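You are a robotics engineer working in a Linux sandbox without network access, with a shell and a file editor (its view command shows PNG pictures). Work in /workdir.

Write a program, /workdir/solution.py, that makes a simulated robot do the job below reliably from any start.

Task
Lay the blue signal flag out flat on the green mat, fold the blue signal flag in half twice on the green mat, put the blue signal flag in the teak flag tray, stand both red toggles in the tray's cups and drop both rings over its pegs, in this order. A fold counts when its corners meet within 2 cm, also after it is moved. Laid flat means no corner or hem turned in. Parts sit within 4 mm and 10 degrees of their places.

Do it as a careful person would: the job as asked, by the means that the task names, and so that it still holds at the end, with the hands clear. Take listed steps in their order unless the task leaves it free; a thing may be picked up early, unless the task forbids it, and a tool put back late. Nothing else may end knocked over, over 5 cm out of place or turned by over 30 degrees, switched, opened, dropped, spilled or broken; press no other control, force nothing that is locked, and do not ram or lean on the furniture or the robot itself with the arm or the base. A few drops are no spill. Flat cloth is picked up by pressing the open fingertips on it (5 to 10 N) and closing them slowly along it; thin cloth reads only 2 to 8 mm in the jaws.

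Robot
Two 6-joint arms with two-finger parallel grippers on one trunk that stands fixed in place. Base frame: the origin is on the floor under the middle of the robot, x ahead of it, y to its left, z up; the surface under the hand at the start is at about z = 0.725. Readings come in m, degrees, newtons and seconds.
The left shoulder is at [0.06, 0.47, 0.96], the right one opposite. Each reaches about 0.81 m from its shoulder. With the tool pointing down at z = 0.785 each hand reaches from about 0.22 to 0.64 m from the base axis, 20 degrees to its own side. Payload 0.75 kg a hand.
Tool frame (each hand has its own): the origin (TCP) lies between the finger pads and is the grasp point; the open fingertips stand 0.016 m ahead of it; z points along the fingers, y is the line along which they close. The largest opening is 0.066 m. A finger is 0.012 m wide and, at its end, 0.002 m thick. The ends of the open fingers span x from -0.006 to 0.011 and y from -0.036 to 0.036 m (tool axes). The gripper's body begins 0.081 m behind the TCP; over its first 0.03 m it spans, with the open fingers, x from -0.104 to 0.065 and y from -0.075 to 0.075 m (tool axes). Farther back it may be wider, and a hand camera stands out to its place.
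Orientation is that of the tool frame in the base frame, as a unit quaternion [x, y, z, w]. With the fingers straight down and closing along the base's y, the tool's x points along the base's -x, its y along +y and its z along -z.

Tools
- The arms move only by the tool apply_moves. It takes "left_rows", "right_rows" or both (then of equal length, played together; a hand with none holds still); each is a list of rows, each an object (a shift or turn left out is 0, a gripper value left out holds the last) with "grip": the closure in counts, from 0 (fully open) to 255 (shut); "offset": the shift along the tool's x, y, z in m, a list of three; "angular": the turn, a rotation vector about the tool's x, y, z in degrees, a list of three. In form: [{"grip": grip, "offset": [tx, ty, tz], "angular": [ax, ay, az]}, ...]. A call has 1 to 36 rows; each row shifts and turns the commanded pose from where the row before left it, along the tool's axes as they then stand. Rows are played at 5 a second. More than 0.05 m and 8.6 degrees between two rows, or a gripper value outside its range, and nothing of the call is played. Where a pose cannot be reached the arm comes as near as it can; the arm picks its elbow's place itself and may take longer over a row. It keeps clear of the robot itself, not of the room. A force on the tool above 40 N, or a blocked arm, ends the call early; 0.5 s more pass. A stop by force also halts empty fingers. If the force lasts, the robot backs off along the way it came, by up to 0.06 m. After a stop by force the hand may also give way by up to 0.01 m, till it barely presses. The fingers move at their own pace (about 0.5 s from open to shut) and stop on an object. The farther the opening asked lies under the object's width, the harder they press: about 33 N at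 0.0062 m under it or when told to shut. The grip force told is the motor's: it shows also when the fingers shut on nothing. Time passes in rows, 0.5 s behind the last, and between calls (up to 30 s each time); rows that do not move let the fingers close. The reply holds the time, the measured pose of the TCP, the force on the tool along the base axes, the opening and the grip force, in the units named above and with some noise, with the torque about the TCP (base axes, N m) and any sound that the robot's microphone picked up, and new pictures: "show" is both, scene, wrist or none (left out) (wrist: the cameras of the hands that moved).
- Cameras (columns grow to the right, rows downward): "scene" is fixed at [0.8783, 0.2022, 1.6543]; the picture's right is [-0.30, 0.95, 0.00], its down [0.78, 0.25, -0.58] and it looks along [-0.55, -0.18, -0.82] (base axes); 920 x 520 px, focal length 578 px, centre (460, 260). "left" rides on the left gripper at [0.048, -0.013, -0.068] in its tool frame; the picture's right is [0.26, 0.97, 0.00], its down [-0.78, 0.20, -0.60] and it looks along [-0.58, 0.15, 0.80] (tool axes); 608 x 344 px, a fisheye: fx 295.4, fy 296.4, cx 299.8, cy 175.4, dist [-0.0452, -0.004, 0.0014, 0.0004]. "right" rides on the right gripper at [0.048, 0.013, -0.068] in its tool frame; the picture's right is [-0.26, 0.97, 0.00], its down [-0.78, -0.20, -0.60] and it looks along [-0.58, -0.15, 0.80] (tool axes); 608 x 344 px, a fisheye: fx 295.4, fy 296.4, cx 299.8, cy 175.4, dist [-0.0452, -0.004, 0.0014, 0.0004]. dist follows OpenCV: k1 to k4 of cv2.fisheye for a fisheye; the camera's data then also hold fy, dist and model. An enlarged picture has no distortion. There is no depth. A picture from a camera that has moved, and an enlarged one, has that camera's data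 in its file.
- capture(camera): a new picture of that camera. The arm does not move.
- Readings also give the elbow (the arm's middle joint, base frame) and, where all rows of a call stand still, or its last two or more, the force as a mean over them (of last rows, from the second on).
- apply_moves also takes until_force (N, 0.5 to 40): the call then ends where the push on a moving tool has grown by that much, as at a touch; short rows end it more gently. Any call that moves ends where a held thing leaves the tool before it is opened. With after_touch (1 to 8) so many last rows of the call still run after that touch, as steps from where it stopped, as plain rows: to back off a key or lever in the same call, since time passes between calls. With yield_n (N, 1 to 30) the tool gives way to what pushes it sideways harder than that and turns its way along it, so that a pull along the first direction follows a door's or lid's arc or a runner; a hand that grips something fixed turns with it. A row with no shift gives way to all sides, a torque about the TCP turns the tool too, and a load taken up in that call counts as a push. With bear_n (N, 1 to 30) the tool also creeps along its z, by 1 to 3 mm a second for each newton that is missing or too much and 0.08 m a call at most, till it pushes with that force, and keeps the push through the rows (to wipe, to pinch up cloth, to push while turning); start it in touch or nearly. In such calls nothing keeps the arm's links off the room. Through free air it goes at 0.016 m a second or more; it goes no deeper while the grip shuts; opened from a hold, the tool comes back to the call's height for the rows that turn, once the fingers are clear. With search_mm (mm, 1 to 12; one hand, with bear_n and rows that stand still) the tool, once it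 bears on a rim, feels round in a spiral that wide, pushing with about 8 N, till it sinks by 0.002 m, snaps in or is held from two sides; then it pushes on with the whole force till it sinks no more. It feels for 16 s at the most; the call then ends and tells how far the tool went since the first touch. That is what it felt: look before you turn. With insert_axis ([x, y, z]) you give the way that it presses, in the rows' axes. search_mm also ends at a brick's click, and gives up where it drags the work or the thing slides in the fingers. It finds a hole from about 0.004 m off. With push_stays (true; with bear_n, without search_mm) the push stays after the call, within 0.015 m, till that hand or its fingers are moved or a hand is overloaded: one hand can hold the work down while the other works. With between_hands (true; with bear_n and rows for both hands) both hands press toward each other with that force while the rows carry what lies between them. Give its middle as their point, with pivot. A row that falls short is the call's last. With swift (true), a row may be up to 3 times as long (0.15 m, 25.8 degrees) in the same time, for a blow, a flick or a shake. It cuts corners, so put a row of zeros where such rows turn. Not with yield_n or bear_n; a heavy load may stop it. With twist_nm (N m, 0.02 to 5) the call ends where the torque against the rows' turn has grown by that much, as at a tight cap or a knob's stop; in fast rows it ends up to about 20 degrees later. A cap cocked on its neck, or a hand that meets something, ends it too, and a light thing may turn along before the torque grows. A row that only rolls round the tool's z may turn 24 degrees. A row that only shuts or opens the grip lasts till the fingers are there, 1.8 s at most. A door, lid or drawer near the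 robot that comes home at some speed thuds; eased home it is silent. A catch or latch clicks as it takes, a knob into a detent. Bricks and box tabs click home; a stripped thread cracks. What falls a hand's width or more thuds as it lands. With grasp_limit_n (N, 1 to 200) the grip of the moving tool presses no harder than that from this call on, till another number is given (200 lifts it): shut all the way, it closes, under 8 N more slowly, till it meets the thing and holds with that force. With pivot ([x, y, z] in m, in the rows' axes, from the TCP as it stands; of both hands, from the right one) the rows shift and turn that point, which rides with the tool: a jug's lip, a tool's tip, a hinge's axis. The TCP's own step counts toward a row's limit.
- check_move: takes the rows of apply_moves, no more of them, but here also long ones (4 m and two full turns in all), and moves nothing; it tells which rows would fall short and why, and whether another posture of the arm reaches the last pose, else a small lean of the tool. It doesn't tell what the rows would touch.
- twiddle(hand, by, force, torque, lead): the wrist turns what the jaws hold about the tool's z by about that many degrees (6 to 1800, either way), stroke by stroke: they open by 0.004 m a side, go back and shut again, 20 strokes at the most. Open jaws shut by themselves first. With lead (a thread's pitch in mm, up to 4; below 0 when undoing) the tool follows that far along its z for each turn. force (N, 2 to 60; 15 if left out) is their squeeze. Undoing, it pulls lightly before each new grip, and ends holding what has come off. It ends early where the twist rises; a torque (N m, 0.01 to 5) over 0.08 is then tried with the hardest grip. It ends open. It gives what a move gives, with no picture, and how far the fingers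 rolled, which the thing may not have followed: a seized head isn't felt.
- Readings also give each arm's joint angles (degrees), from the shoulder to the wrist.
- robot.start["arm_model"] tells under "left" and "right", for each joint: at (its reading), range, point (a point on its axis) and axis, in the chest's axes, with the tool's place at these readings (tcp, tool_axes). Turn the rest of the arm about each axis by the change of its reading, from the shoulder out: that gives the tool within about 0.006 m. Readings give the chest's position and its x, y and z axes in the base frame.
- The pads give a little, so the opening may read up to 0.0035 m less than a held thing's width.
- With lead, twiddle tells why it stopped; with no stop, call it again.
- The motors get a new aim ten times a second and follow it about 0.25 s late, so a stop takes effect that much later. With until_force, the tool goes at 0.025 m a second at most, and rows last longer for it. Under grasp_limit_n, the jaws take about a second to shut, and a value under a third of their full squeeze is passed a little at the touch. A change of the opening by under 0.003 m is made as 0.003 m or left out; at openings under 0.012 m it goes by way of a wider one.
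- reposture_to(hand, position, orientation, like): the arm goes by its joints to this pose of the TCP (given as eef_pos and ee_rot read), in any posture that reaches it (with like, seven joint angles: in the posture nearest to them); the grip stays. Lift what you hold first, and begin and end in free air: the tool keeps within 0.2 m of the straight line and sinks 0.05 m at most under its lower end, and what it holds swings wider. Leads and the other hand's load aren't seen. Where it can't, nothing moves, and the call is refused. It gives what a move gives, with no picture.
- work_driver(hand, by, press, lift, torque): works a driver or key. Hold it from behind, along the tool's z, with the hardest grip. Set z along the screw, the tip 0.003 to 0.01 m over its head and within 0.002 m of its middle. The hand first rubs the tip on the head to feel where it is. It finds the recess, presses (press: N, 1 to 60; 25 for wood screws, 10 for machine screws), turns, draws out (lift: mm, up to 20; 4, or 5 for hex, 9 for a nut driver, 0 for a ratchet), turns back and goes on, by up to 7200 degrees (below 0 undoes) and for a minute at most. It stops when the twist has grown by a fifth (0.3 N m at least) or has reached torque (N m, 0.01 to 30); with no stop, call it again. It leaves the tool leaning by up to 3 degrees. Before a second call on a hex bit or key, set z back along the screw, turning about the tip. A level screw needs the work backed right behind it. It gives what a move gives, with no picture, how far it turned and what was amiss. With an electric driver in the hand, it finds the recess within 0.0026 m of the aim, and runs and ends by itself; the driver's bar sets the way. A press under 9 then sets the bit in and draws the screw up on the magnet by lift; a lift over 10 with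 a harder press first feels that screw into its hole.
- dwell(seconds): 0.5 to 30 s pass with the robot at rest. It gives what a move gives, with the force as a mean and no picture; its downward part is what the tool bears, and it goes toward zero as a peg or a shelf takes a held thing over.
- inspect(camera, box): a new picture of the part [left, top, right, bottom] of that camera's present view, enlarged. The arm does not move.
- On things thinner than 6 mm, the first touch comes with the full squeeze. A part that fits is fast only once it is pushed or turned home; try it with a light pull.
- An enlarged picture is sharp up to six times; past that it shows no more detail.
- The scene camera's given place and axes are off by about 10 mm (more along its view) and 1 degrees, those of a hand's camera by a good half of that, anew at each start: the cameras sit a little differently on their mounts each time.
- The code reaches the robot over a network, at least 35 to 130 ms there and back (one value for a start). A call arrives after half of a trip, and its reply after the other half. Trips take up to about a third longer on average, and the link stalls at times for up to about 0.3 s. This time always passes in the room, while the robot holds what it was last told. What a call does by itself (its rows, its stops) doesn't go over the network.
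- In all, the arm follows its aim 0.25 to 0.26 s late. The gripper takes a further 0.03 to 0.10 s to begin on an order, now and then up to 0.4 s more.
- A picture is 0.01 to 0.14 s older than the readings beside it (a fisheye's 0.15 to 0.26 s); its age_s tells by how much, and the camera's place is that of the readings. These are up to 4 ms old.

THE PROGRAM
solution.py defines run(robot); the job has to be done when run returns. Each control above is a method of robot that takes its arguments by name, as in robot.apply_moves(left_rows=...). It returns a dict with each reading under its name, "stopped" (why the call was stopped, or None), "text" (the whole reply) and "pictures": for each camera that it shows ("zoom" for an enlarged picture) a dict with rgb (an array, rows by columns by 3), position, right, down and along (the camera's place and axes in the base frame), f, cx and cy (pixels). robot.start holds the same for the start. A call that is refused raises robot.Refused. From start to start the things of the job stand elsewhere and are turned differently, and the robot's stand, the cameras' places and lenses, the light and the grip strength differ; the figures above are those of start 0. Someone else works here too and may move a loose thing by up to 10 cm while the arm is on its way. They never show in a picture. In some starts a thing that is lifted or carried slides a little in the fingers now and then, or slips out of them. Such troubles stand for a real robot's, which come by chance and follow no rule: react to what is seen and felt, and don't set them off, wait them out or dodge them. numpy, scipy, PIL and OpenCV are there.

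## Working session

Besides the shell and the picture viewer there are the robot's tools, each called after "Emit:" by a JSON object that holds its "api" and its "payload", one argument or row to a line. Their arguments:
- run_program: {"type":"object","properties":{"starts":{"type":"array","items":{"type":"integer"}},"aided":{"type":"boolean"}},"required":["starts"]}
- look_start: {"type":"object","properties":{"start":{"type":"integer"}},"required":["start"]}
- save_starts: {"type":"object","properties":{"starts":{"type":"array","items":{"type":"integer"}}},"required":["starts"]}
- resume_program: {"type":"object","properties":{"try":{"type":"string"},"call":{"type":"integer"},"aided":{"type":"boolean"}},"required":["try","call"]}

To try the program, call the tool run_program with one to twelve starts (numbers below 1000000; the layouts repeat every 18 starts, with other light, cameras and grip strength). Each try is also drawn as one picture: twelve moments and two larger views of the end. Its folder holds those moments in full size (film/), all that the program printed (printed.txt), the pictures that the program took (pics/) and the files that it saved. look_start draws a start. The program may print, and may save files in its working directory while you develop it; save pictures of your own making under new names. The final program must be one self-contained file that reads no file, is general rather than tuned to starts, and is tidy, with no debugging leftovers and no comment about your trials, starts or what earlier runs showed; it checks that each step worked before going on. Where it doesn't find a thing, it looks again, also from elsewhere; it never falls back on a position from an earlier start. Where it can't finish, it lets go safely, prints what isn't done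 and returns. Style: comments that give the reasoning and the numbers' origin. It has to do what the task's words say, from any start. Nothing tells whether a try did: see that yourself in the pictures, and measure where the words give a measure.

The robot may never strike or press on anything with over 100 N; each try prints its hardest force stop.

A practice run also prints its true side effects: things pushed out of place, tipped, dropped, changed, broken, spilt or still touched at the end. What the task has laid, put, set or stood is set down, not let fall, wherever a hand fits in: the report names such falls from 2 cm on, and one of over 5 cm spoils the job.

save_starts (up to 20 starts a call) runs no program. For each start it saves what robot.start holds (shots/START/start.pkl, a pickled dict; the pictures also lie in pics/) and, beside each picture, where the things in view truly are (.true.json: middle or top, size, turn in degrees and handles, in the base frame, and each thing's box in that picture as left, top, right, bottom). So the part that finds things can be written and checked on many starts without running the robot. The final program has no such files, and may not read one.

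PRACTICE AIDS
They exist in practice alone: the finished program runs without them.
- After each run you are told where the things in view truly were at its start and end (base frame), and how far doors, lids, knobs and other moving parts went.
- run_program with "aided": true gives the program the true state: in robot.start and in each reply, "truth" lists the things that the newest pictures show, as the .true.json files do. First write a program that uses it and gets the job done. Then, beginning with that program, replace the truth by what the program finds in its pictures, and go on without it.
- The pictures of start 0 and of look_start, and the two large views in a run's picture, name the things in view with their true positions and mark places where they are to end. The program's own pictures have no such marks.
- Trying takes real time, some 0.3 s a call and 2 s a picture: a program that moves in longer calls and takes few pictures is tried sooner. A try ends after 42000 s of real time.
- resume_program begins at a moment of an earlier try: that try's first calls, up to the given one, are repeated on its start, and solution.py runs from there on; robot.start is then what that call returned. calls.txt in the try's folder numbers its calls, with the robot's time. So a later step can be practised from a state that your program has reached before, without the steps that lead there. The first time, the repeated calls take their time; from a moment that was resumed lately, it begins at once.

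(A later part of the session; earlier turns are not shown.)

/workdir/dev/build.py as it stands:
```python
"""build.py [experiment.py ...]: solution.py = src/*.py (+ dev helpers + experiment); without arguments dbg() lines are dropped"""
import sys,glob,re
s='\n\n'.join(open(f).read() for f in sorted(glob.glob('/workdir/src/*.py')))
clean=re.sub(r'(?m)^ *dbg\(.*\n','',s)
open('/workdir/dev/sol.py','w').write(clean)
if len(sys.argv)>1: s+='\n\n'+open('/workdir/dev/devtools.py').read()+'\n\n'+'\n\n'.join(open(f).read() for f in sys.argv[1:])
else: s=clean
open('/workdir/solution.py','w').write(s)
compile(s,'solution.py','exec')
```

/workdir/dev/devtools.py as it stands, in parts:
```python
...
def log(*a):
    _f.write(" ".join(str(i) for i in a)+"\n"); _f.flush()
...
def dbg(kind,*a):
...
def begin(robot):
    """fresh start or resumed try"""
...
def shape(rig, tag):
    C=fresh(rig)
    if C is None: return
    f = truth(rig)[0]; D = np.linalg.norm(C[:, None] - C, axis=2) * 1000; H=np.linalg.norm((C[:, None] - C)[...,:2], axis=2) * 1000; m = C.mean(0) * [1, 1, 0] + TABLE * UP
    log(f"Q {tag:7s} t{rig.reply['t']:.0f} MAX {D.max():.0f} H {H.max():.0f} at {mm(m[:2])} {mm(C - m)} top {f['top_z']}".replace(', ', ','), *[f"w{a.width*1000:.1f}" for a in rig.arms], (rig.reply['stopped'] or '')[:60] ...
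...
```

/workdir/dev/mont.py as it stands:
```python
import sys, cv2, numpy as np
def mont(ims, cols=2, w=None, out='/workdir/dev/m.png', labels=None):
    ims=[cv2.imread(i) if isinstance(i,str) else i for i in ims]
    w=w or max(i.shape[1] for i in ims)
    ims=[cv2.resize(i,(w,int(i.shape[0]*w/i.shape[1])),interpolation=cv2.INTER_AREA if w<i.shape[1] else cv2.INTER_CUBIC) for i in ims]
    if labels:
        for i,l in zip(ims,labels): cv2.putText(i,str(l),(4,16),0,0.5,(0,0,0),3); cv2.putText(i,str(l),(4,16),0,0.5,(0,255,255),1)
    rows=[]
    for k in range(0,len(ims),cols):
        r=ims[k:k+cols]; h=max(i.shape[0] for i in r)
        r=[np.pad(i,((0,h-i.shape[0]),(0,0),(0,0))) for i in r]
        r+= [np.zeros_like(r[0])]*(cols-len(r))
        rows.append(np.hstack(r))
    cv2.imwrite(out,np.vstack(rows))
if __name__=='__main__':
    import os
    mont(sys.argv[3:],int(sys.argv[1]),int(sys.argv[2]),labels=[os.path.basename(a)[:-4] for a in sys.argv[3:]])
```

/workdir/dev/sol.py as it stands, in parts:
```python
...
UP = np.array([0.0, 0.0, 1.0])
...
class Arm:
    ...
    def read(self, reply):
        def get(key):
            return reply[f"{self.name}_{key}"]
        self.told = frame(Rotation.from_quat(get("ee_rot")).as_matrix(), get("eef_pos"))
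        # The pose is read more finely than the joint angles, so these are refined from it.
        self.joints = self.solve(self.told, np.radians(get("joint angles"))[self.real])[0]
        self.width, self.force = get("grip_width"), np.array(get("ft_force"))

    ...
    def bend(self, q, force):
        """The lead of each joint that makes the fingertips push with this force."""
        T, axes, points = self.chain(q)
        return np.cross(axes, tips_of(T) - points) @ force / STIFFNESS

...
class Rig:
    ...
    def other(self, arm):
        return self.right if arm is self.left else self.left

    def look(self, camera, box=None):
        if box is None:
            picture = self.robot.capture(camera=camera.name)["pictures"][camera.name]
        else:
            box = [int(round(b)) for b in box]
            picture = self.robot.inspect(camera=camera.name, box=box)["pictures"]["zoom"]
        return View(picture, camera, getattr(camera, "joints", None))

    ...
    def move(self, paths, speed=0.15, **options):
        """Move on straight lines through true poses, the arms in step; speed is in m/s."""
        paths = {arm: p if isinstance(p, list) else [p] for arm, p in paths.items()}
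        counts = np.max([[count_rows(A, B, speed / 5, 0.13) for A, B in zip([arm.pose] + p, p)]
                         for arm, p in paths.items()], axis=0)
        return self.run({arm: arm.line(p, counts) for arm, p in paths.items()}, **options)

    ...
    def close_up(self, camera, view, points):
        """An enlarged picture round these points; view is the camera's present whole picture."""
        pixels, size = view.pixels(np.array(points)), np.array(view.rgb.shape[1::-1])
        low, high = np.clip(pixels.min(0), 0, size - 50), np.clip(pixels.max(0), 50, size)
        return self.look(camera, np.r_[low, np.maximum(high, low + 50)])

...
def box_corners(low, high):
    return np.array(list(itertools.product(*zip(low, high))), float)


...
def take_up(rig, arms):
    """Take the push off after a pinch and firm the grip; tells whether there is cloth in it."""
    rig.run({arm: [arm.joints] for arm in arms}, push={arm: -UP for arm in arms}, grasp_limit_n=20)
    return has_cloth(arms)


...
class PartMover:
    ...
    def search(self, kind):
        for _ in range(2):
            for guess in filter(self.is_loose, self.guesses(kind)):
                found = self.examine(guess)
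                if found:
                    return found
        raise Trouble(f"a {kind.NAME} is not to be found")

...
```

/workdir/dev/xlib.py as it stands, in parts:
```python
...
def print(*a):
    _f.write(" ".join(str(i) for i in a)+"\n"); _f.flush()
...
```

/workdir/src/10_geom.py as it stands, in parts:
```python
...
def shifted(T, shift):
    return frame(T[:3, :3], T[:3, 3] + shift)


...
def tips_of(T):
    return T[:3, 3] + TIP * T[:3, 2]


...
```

View /workdir/dev/m.png

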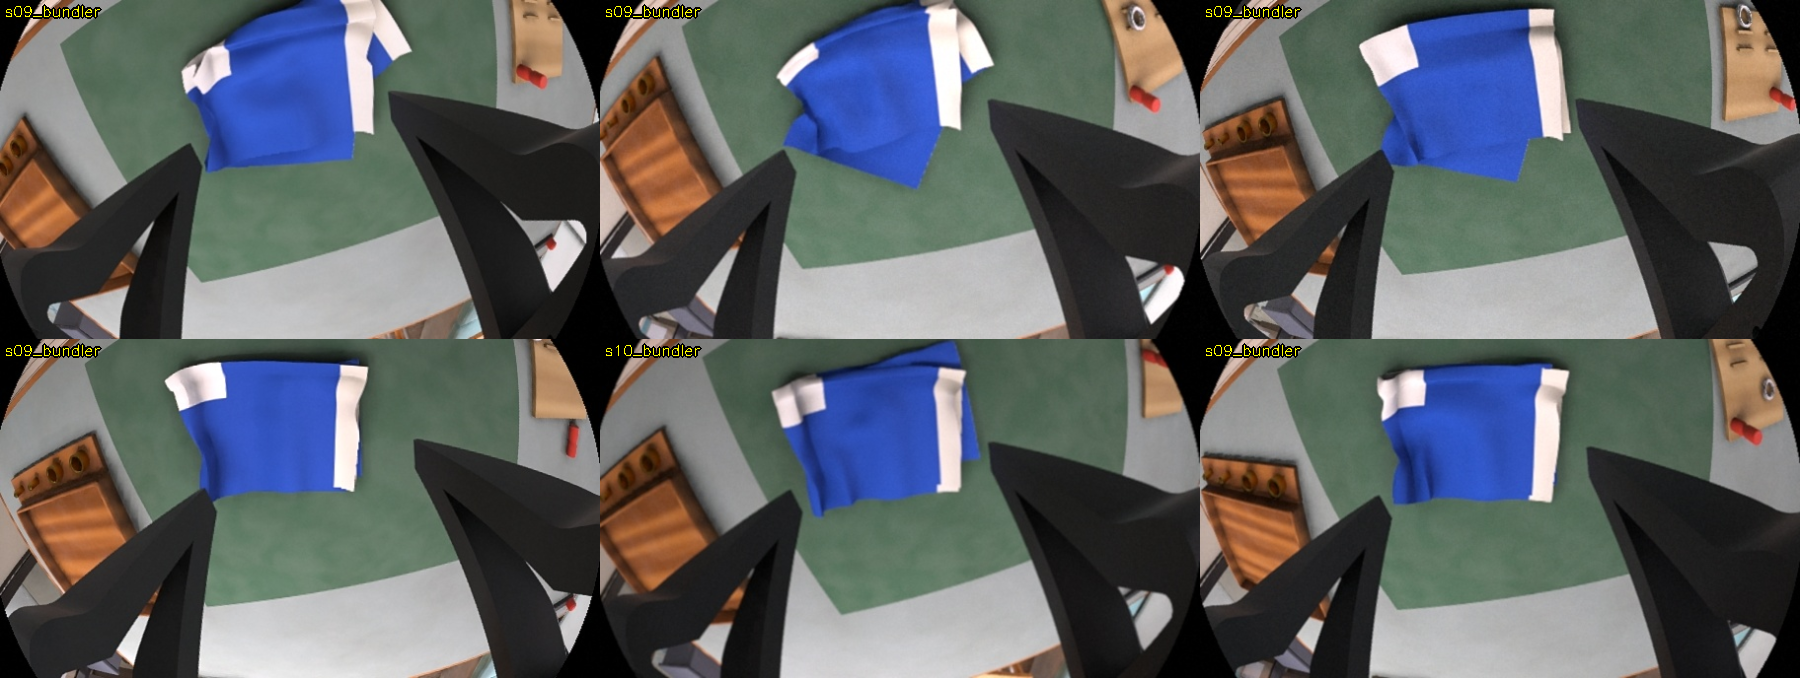

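```bash
cd /workdir; for d in runs/047_start*; do cp $d/cal.pkl dev/cal/${d##*start}.pkl; done; ls dev/cal
cat > dev/e_lift.py <<'E'
@guarded
def run(robot):
    rig,mat=begin(robot)
    arm=min(rig.arms,key=lambda a:a.width); other=rig.other(arm)
    arm.grip=255; arm.push=-10*UP; arm.command=arm.joints+arm.bend(arm.joints,arm.push)
    shape(rig,'pinched')
    tip=tips_of(arm.pose)
    def side(tag):
        v=rig.look(other); dbg('keep',rig,tag,rig.close_up(other,v,box_corners(tip-[0.08,0.07,0],tip+[0.08,0.07,0.06])))
        v=rig.look(arm); dbg('keep',rig,tag,v)
        v=rig.look(rig.scene); dbg('keep',rig,tag,rig.close_up(rig.scene,v,box_corners(tip-[0.1,0.1,0],tip+[0.1,0.1,0.08])))
    side('p')
    take_up(rig,[arm])
    T=arm.pose
    for h in (0.015,0.035,0.07,0.12):
        rig.move({arm:shifted(T,UP*h)},0.05,rest=1)
        shape(rig,f'h{h}'); side(f'h{int(h*1000)}')
E
python3 dev/build.py dev/e_lift.py
```

```text
0.pkl
108.pkl
126.pkl
144.pkl
162.pkl
18.pkl
180.pkl
198.pkl
216.pkl
217.pkl
218.pkl
219.pkl
220.pkl
221.pkl
222.pkl
223.pkl
224.pkl
228.pkl
230.pkl
232.pkl
235.pkl
236.pkl
237.pkl
239.pkl
241.pkl
243.pkl
244.pkl
245.pkl
246.pkl
248.pkl
249.pkl
251.pkl
36.pkl
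54.pkl
72.pkl
90.pkl
```

Emit:
{"api": "resume_program", "payload": {
  "try": "047_start245",
  "call": 61,
  "aided": true
}}

```text
start 245: the program ran to its end; ended at 104 s after 30 calls; force stops 0; side effects: signal flag is still touched; picture: runs/048_start245/film.png
truly, at the start (base frame, m): blue signal flag middle [0.416, 0.07, 0.732], its own corners [[0.277, 0.191, 0.725], [0.268, -0.063, 0.736], [0.568, -0.055, 0.725], [0.572, 0.14, 0.727]], 63% lying open; green mat top [0.415, 0.055, 0.725], turned -90.0 degrees; teak flag tray inside top [0.442, -0.31, 0.731], turned -82.0 degrees; teak flag tray middle [0.417, -0.313, 0.741], turned -82.0 degrees; flag toggle middle [0.313, 0.499, 0.747], turned -75.0 degrees; halyard ring middle [0.26, 0.478, 0.728], turned -14.0 degrees; flag toggle middle [0.401, 0.323, 0.756], turned 74.0 degrees; halyard ring middle [0.28, 0.316, 0.734], turned 148.0 degrees; toggle board middle [0.351, 0.381, 0.733], turned -91.0 degrees
truly, at the end (base frame, m): blue signal flag middle [0.378, 0.023, 0.776], its own corners [[0.429, 0.125, 0.728], [0.445, -0.051, 0.725], [0.473, -0.044, 0.725], [0.446, 0.09, 0.734]], 23% lying open; green mat top [0.415, 0.055, 0.725], turned -90.0 degrees; teak flag tray inside top [0.449, -0.377, 0.731], turned -82.0 degrees; teak flag tray middle [0.425, -0.38, 0.741], turned -82.0 degrees; flag toggle middle [0.313, 0.499, 0.747], turned -75.0 degrees; halyard ring middle [0.26, 0.478, 0.728], turned -14.0 degrees; flag toggle middle [0.401, 0.323, 0.756], turned 74.0 degrees; halyard ring middle [0.28, 0.316, 0.734], turned 148.0 degrees; toggle board middle [0.351, 0.381, 0.733], turned -91.0 degrees
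```

```bash
cd /workdir; cat runs/048_start245/log.txt; python3 dev/mont.py 3 600 runs/048_start245/s*.jpg
```

```text
Q pinched t95 MAX 311 H 311 at [449,17] [[2,156,4],[-3,-156,0],[5,-152,0],[-3,152,16]] top 0.762 w2.2 w65.9 
   grip l w1.9 19.8
Q h0.015  t98 MAX 305 H 305 at [451,24] [[-1,152,4],[-1,-153,0],[7,-148,0],[-6,149,16]] top 0.765 w1.9 w65.9 
Q h0.035  t100 MAX 300 H 300 at [447,20] [[-3,150,4],[1,-150,0],[10,-145,0],[-7,145,16]] top 0.795 w1.9 w65.9 
Q h0.07   t102 MAX 253 H 253 at [448,25] [[-9,126,4],[4,-128,0],[20,-120,0],[-14,122,14]] top 0.825 w1.9 w65.9 
Q h0.12   t104 MAX 177 H 177 at [452,26] [[-19,95,3],[-3,-81,0],[25,-75,0],[-2,60,9]] top 0.873 w1.9 w65.9 
```

View /workdir/dev/m.png

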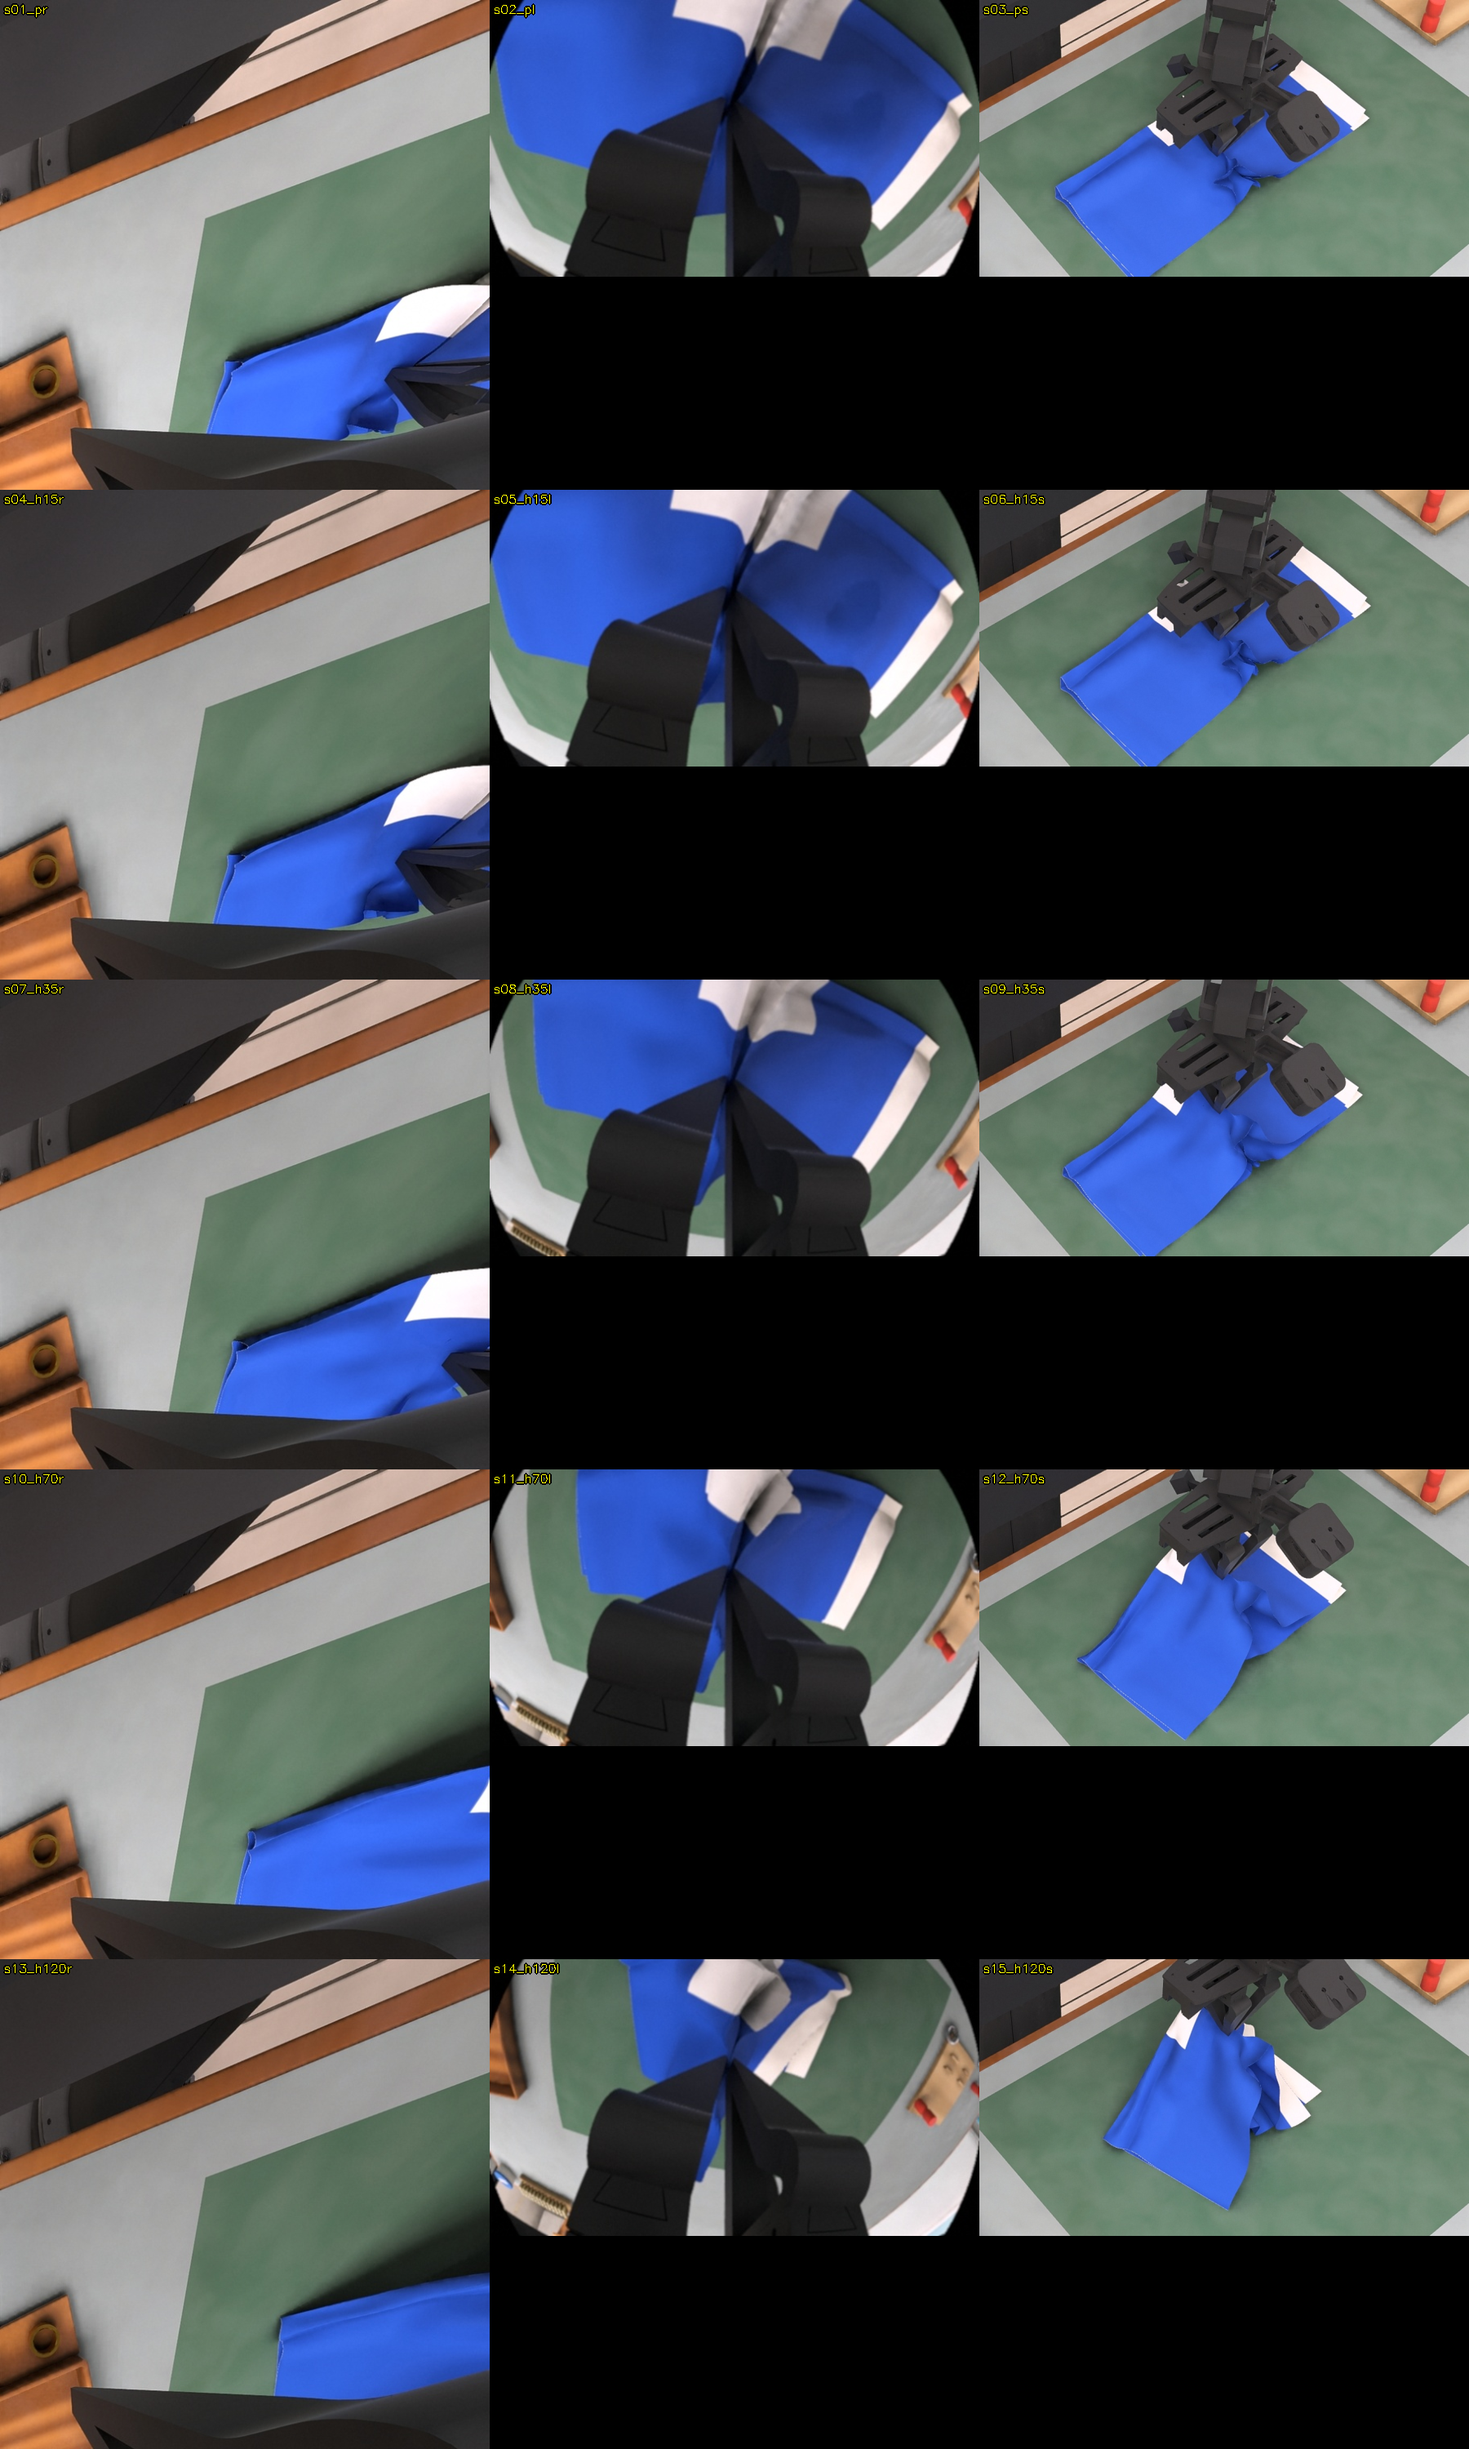

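```bash
cd /workdir; python3 - <<'E'
import cv2,glob,numpy as np
fs=sorted(glob.glob('runs/048_start245/s*s.jpg'))
ims=[]
for f in fs[:4]:
    im=cv2.imread(f); h,w=im.shape[:2]; print(h,w)
    c=im[int(h*.25):int(h*.9),int(w*.28):int(w*.72)]
    c=np.clip((c/255.)**0.8*255,0,255).astype(np.uint8)
    ims.append(cv2.resize(c,None,fx=2,fy=2,interpolation=cv2.INTER_CUBIC))
cv2.imwrite('dev/m.png',np.vstack([np.hstack(ims[:2]),np.hstack(ims[2:4])]))
E
```

```text
520 920
520 920
520 920
520 920
```

View /workdir/dev/m.png

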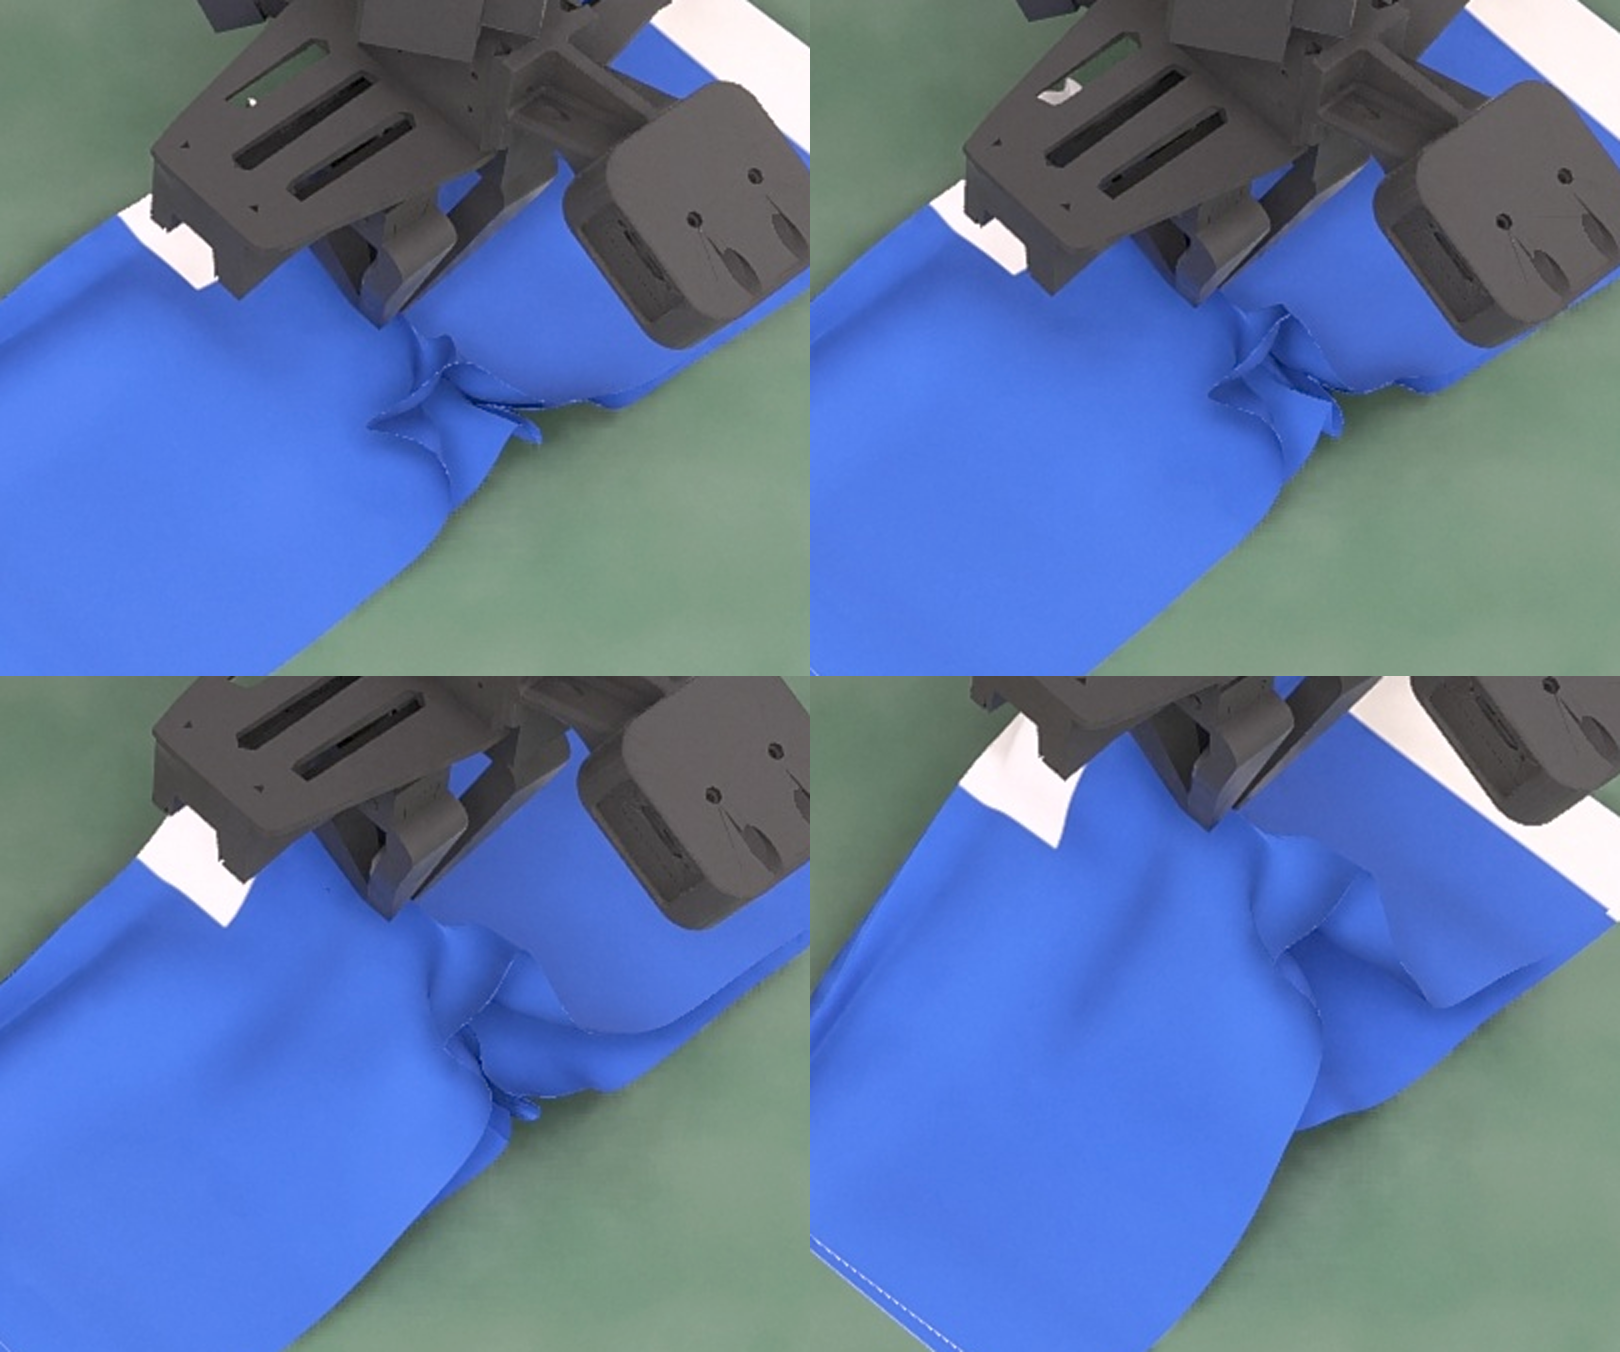

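```bash
cd /workdir; python3 - <<'E'
import glob,re,json,numpy as np
for f in sorted(glob.glob('runs/04[0-7]_start*/log.txt'))+sorted(glob.glob('runs/03[5-9]_start*/log.txt')):
    L=open(f).read().split('\n'); p=None;f1=''
    for l in L:
        if l.startswith('P FOLD1'): f1=' '.join(re.findall(r'\[[^\]]*\]',l)[:4:2])
        if l.startswith('Q pinched'): p=l
        elif l.startswith('Q FOLD2') and p:
            C=np.array(json.loads(re.search(r'\[\[.*\]\]',p).group(0)))
            print(f[5:17],'low',C[0,1]-C[1,1],'top',C[3,1]-C[2,1],'L',(C[3]-C[0])[:2],'R',(C[2]-C[1])[:2],p.split('top ')[1],'f1',f1,'->',re.search(r'MAX \d+',l).group(0)); p=None
E
```

```text
045_start216 low 318 top 309 L [-6 -8] R [6 1] 0.769 w65.5 w3.8  f1 [6, 8] [-2, 0] -> MAX 39
045_start217 low 305 top 298 L [-1 -9] R [-2 -2] 0.763 w66.1 w3.1  f1 [-1, 9] [4, -3] -> MAX 151
045_start218 low 283 top 275 L [-6 -3] R [7 5] 0.761 w3.0 w66.0  f1 [3, 2] [-8, 4] -> MAX 21
045_start219 low 304 top 304 L [ -6 -10] R [-15 -10] 0.762 w66.0 w2.5  f1 [2, 11] [11, -5] -> MAX 127
045_start220 low 310 top 306 L [-12  -4] R [-5  0] 0.758 w66.0 w3.5  f1 [10, 5] [6, -1] -> MAX 43
045_start221 low 297 top 294 L [ 0 -9] R [ 0 -6] 0.765 w65.9 w2.1  f1 [-3, 12] [1, -4] -> MAX 229
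045_start222 low 308 top 300 L [-8 -8] R [-2  0] 0.763 w66.1 w3.4  f1 [6, 5] [2, 1] -> MAX 17
045_start223 low 293 top 292 L [-8 -8] R [-8 -7] 0.758 w2.4 w65.6  f1 [2, 12] [10, -5] -> MAX 60
045_start224 low 297 top 284 L [ 11 -10] R [12  3] 0.752 w66.0 w3.5  f1 [-14, 4] [-14, 2] -> MAX 123
045_start228 low 305 top 292 L [ -1 -14] R [-4 -1] 0.753 w2.0 w65.8  f1 [1, 8] [8, -2] -> MAX 26
045_start230 low 293 top 296 L [ -1 -10] R [ 15 -13] 0.761 w65.8 w3.4  f1 [0, 7] [-11, -17] -> MAX 182
045_start232 low 286 top 285 L [ -7 -15] R [-12 -14] 0.759 w2.7 w66.0  f1 [2, 16] [10, -5] -> MAX 117
046_start216 low 292 top 279 L [ -2 -13] R [0 0] 0.756 w66.1 w2.8  f1 [2, 6] [1, 0] -> MAX 29
046_start217 low 292 top 288 L [-2 -6] R [ 5 -2] 0.764 w65.8 w2.2  f1 [0, 5] [-6, -1] -> MAX 96
046_start218 low 295 top 287 L [-8 -5] R [5 3] 0.75 w2.2 w65.8  f1 [6, 4] [-5, 3] -> MAX 33
046_start219 low 303 top 299 L [-11  -5] R [-6 -1] 0.759 w66.0 w2.2  f1 [8, 7] [7, 1] -> MAX 24
046_start220 low 294 top 290 L [-11  -2] R [-1  2] 0.755 w65.5 w2.5  f1 [8, 5] [1, 2] -> MAX 35
046_start221 low 294 top 287 L [-6 -5] R [3 2] 0.759 w65.9 w2.3  f1 [4, 5] [-1, 1] -> MAX 67
046_start222 low 286 top 274 L [ -4 -12] R [-1  0] 0.761 w65.4 w3.8  f1 [3, 7] [2, 1] -> MAX 28
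046_start223 low 286 top 263 L [ -1 -14] R [8 9] 0.756 w2.4 w66.0  f1 [1, 7] [-1, 1] -> MAX 65
046_start224 low 306 top 299 L [-8 -2] R [6 5] 0.756 w66.0 w3.2  f1 [4, 4] [-5, 4] -> MAX 18
046_start228 low 288 top 276 L [ 2 -6] R [4 6] 0.759 w1.8 w66.0  f1 [-2, 6] [-1, 2] -> MAX 46
047_start235 low 282 top 274 L [ 5 -6] R [4 2] 0.762 w65.8 w2.2  f1 [-7, 5] [-5, 0] -> MAX 25
047_start236 low 297 top 289 L [-6 -5] R [4 3] 0.759 w1.9 w65.9  f1 [4, 3] [0, 1] -> MAX 27
047_start237 low 306 top 281 L [-2 -5] R [18 20] 0.762 w66.1 w2.2  f1 [0, 4] [-1, 3] -> MAX 81
047_start239 low 309 top 300 L [-3 -8] R [-2  1] 0.762 w65.9 w2.2  f1 [2, 8] [3, 1] -> MAX 20
047_start241 low 299 top 288 L [-10  -7] R [3 4] 0.758 w1.8 w65.6  f1 [9, 4] [-1, 3] -> MAX 33
047_start243 low 304 top 293 L [ -1 -10] R [5 1] 0.759 w2.2 w65.9  f1 [-2, 8] [-4, 2] -> MAX 27
047_start244 low 296 top 285 L [-2 -1] R [18 10] 0.758 w66.0 w2.5  f1 [0, 1] [-14, 7] -> MAX 152
047_start245 low 312 top 304 L [-5 -4] R [8 4] 0.762 w2.2 w65.9  f1 [2, 5] [-7, 4] -> MAX 132
047_start246 low 297 top 288 L [-6 -6] R [2 3] 0.753 w1.8 w66.0  f1 [4, 6] [-1, 3] -> MAX 44
047_start248 low 300 top 292 L [ 0 -4] R [5 4] 0.768 w65.8 w1.9  f1 [-2, 2] [-3, 2] -> MAX 27
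047_start249 low 310 top 301 L [-5 -5] R [4 4] 0.756 w65.8 w2.6  f1 [5, 4] [-4, 4] -> MAX 27
047_start251 low 281 top 276 L [-7 -1] R [0 4] 0.761 w66.1 w2.3  f1 [3, 4] [-1, 4] -> MAX 22
```

```bash
cd /workdir; grep -h 'flat=True' runs/047_start*/log.txt | cut -c1-140; grep -h '^P FOLD1' runs/047_start*/log.txt | cut -c1-140; ls runs/047_start235/s0[5-8]*; python3 dev/mont.py 2 900 runs/047_start235/s0[5-8]*.jpg
```

```text
S flat=True t54 C [[323,172,0],[322,-197,13],[620,-205,0],[622,169,12]] d03 299 d12 298 MAX 480 open 1.0 top 0.738 
S flat=True t90 C [[273,212,0],[272,-151,12],[569,-158,0],[564,216,11]] d03 291 d12 297 MAX 474 open 0.99 top 0.739 
S flat=True t54 C [[262,166,0],[267,-202,11],[566,-198,0],[561,163,14]] d03 299 d12 299 MAX 474 open 0.99 top 0.743 
S flat=True t55 C [[274,168,0],[278,-202,11],[578,-200,0],[572,166,11]] d03 298 d12 300 MAX 477 open 1.0 top 0.74 
S flat=True t59 C [[271,204,0],[278,-160,14],[575,-158,0],[569,198,12]] d03 298 d12 297 MAX 473 open 0.98 top 0.748 
S flat=True t55 C [[275,209,0],[278,-155,11],[577,-157,0],[574,211,12]] d03 299 d12 299 MAX 475 open 0.99 top 0.741 
S flat=True t57 C [[277,154,0],[277,-220,11],[576,-222,0],[576,150,11]] d03 299 d12 299 MAX 480 open 1.0 top 0.738 
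S flat=True t54 C [[278,207,0],[277,-160,12],[572,-169,0],[576,206,11]] d03 298 d12 295 MAX 477 open 1.0 top 0.737 
S flat=True t64 C [[277,270,0],[271,-102,11],[570,-106,0],[572,260,12]] d03 295 d12 299 MAX 477 open 0.99 top 0.737 
S flat=True t57 C [[319,122,0],[320,-245,14],[619,-253,0],[618,122,12]] d03 299 d12 299 MAX 480 open 1.0 top 0.739 
S flat=True t55 C [[277,164,0],[281,-206,16],[580,-203,0],[575,160,11]] d03 298 d12 299 MAX 476 open 1.0 top 0.742 
S flat=True t54 C [[271,165,0],[273,-209,11],[572,-204,0],[570,158,13]] d03 299 d12 299 MAX 476 open 1.0 top 0.743 
P FOLD1   t75 L short/in/z [-7, 5] [3, 11] R [-5, 0] [0, 0] at [441, 172] [444, -206] 0.44 0.745
P FOLD1   t114 L short/in/z [4, 3] [3, 12] R [0, 1] [0, 1] at [450, 213] [445, -165] 0.49 0.74
P FOLD1   t81 L short/in/z [0, 4] [3, 11] R [-1, 3] [0, 0] at [448, 170] [447, -209] 0.47 0.744
P FOLD1   t83 L short/in/z [2, 8] [3, 18] R [3, 1] [0, 1] at [447, 168] [445, -210] 0.47 0.745
P FOLD1   t87 L short/in/z [9, 4] [2, 15] R [-1, 3] [0, 1] at [462, 208] [450, -170] 0.47 0.742
P FOLD1   t83 L short/in/z [-2, 8] [2, 12] R [-4, 2] [0, 0] at [450, 215] [445, -164] 0.47 0.743
P FOLD1   t81 L short/in/z [0, 1] [2, 12] R [-14, 7] [0, 0] at [441, 153] [431, -226] 0.42 0.739
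P FOLD1   t78 L short/in/z [2, 5] [3, 16] R [-7, 4] [0, 0] at [449, 207] [441, -173] 0.45 0.746
P FOLD1   t94 L short/in/z [4, 6] [3, 17] R [-1, 3] [0, 1] at [450, 267] [445, -111] 0.47 0.744
P FOLD1   t85 L short/in/z [-2, 2] [2, 12] R [-3, 2] [0, 0] at [442, 121] [437, -256] 0.44 0.742
P FOLD1   t84 L short/in/z [5, 4] [3, 15] R [-4, 4] [0, 0] at [452, 164] [446, -214] 0.45 0.744
P FOLD1   t83 L short/in/z [3, 4] [3, 12] R [-1, 4] [0, 1] at [452, 163] [450, -215] 0.47 0.74
runs/047_start235/s05_sidesl.jpg
runs/047_start235/s06_sidesr.jpg
runs/047_start235/s07_layersl.jpg
runs/047_start235/s08_layersr.jpg
```

View /workdir/dev/m.png

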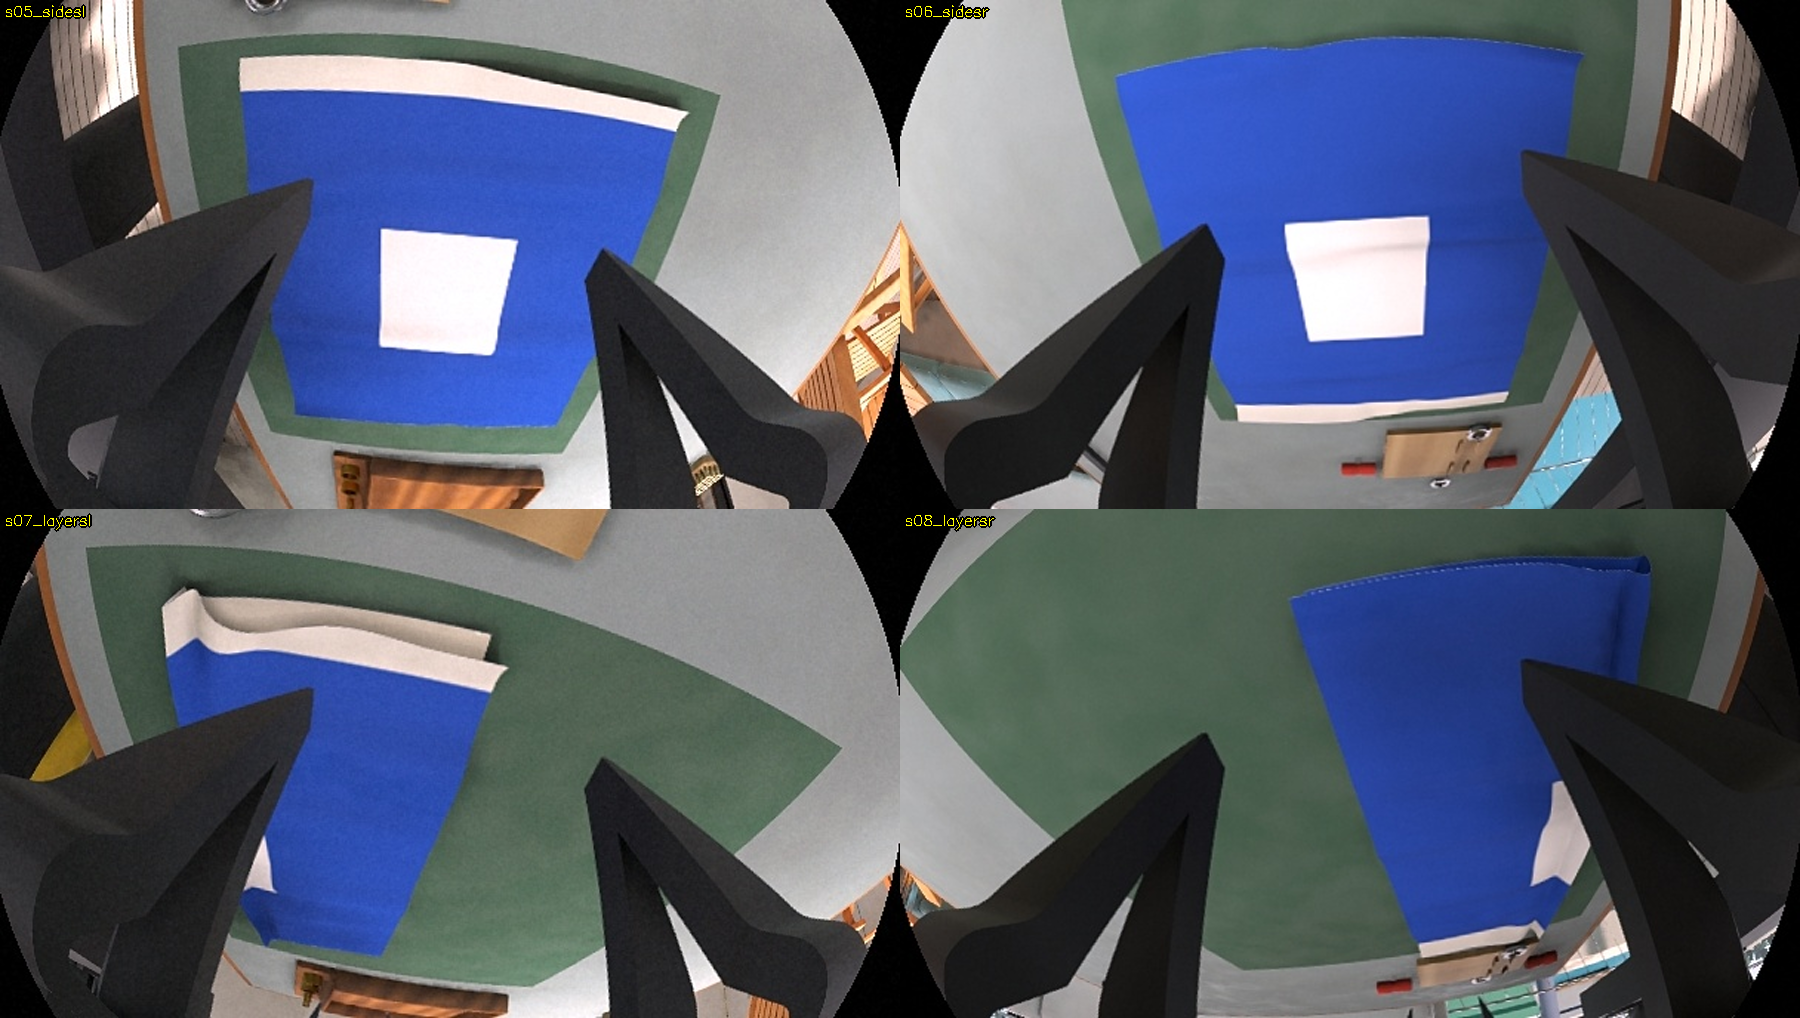

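```bash
cd /workdir; ls -t dev/*.py | head -70 | tr '\n' ' '; grep -il 'revers\|near hem on\|away from the robot' dev/*.py src_old*/*.py runs/*/solution.py | head -20; for r in $(ls -d runs/0[0-4]*_start* | cut -c6-8 | sort -u); do d=$(ls -d runs/${r}_start* | head -1); echo -n "$r:$(ls -d runs/${r}_start* | wc -l) "; done
```

```text
dev/sol.py dev/e_lift.py dev/dry9.py dev/full.py dev/devtools.py dev/dry8.py dev/g2.py dev/g1.py dev/dry7.py dev/f1.py dev/p3.py dev/tp.py dev/p2.py dev/p1.py dev/dry6.py dev/z2.py dev/z1.py dev/zcommon.py dev/chain.py dev/y10.py dev/y9.py dev/y8.py dev/y7.py dev/y6.py dev/ycommon.py dev/y5.py dev/y4_old.py dev/y4.py dev/lint.py dev/y3.py dev/y2.py dev/t_cal.py dev/t_side.py dev/y1.py dev/t_hair.py dev/t_corner.py dev/t_tray.py dev/build.py dev/meas.py dev/xc3.py dev/x18.py dev/x17.py dev/x16.py dev/xc2.py dev/x15.py dev/xcommon.py dev/x14.py dev/x13.py dev/x12.py dev/x11.py dev/x10.py dev/fake.py dev/an12.py dev/x9.py dev/x8.py dev/x7.py dev/plan2.py dev/beam.py dev/x6.py dev/col.py dev/carve.py dev/x5.py dev/stiff2.py dev/layouts.py dev/x4.py dev/x3.py dev/stiff.py dev/x2.py dev/cal5.py dev/cal3.py 002:1 003:4 004:6 005:1 006:12 007:12 008:3 009:12 010:12 011:12 012:12 013:12 014:12 015:12 016:12 017:12 018:1 019:1 020:12 021:12 022:1 023:1 024:1 025:1 026:1 027:12 029:12 030:12 031:12 032:12 033:12 034:12 035:12 036:12 037:12 038:12 039:12 040:12 041:4 042:3 043:4 044:12 045:12 046:12 047:12 048:1 
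```

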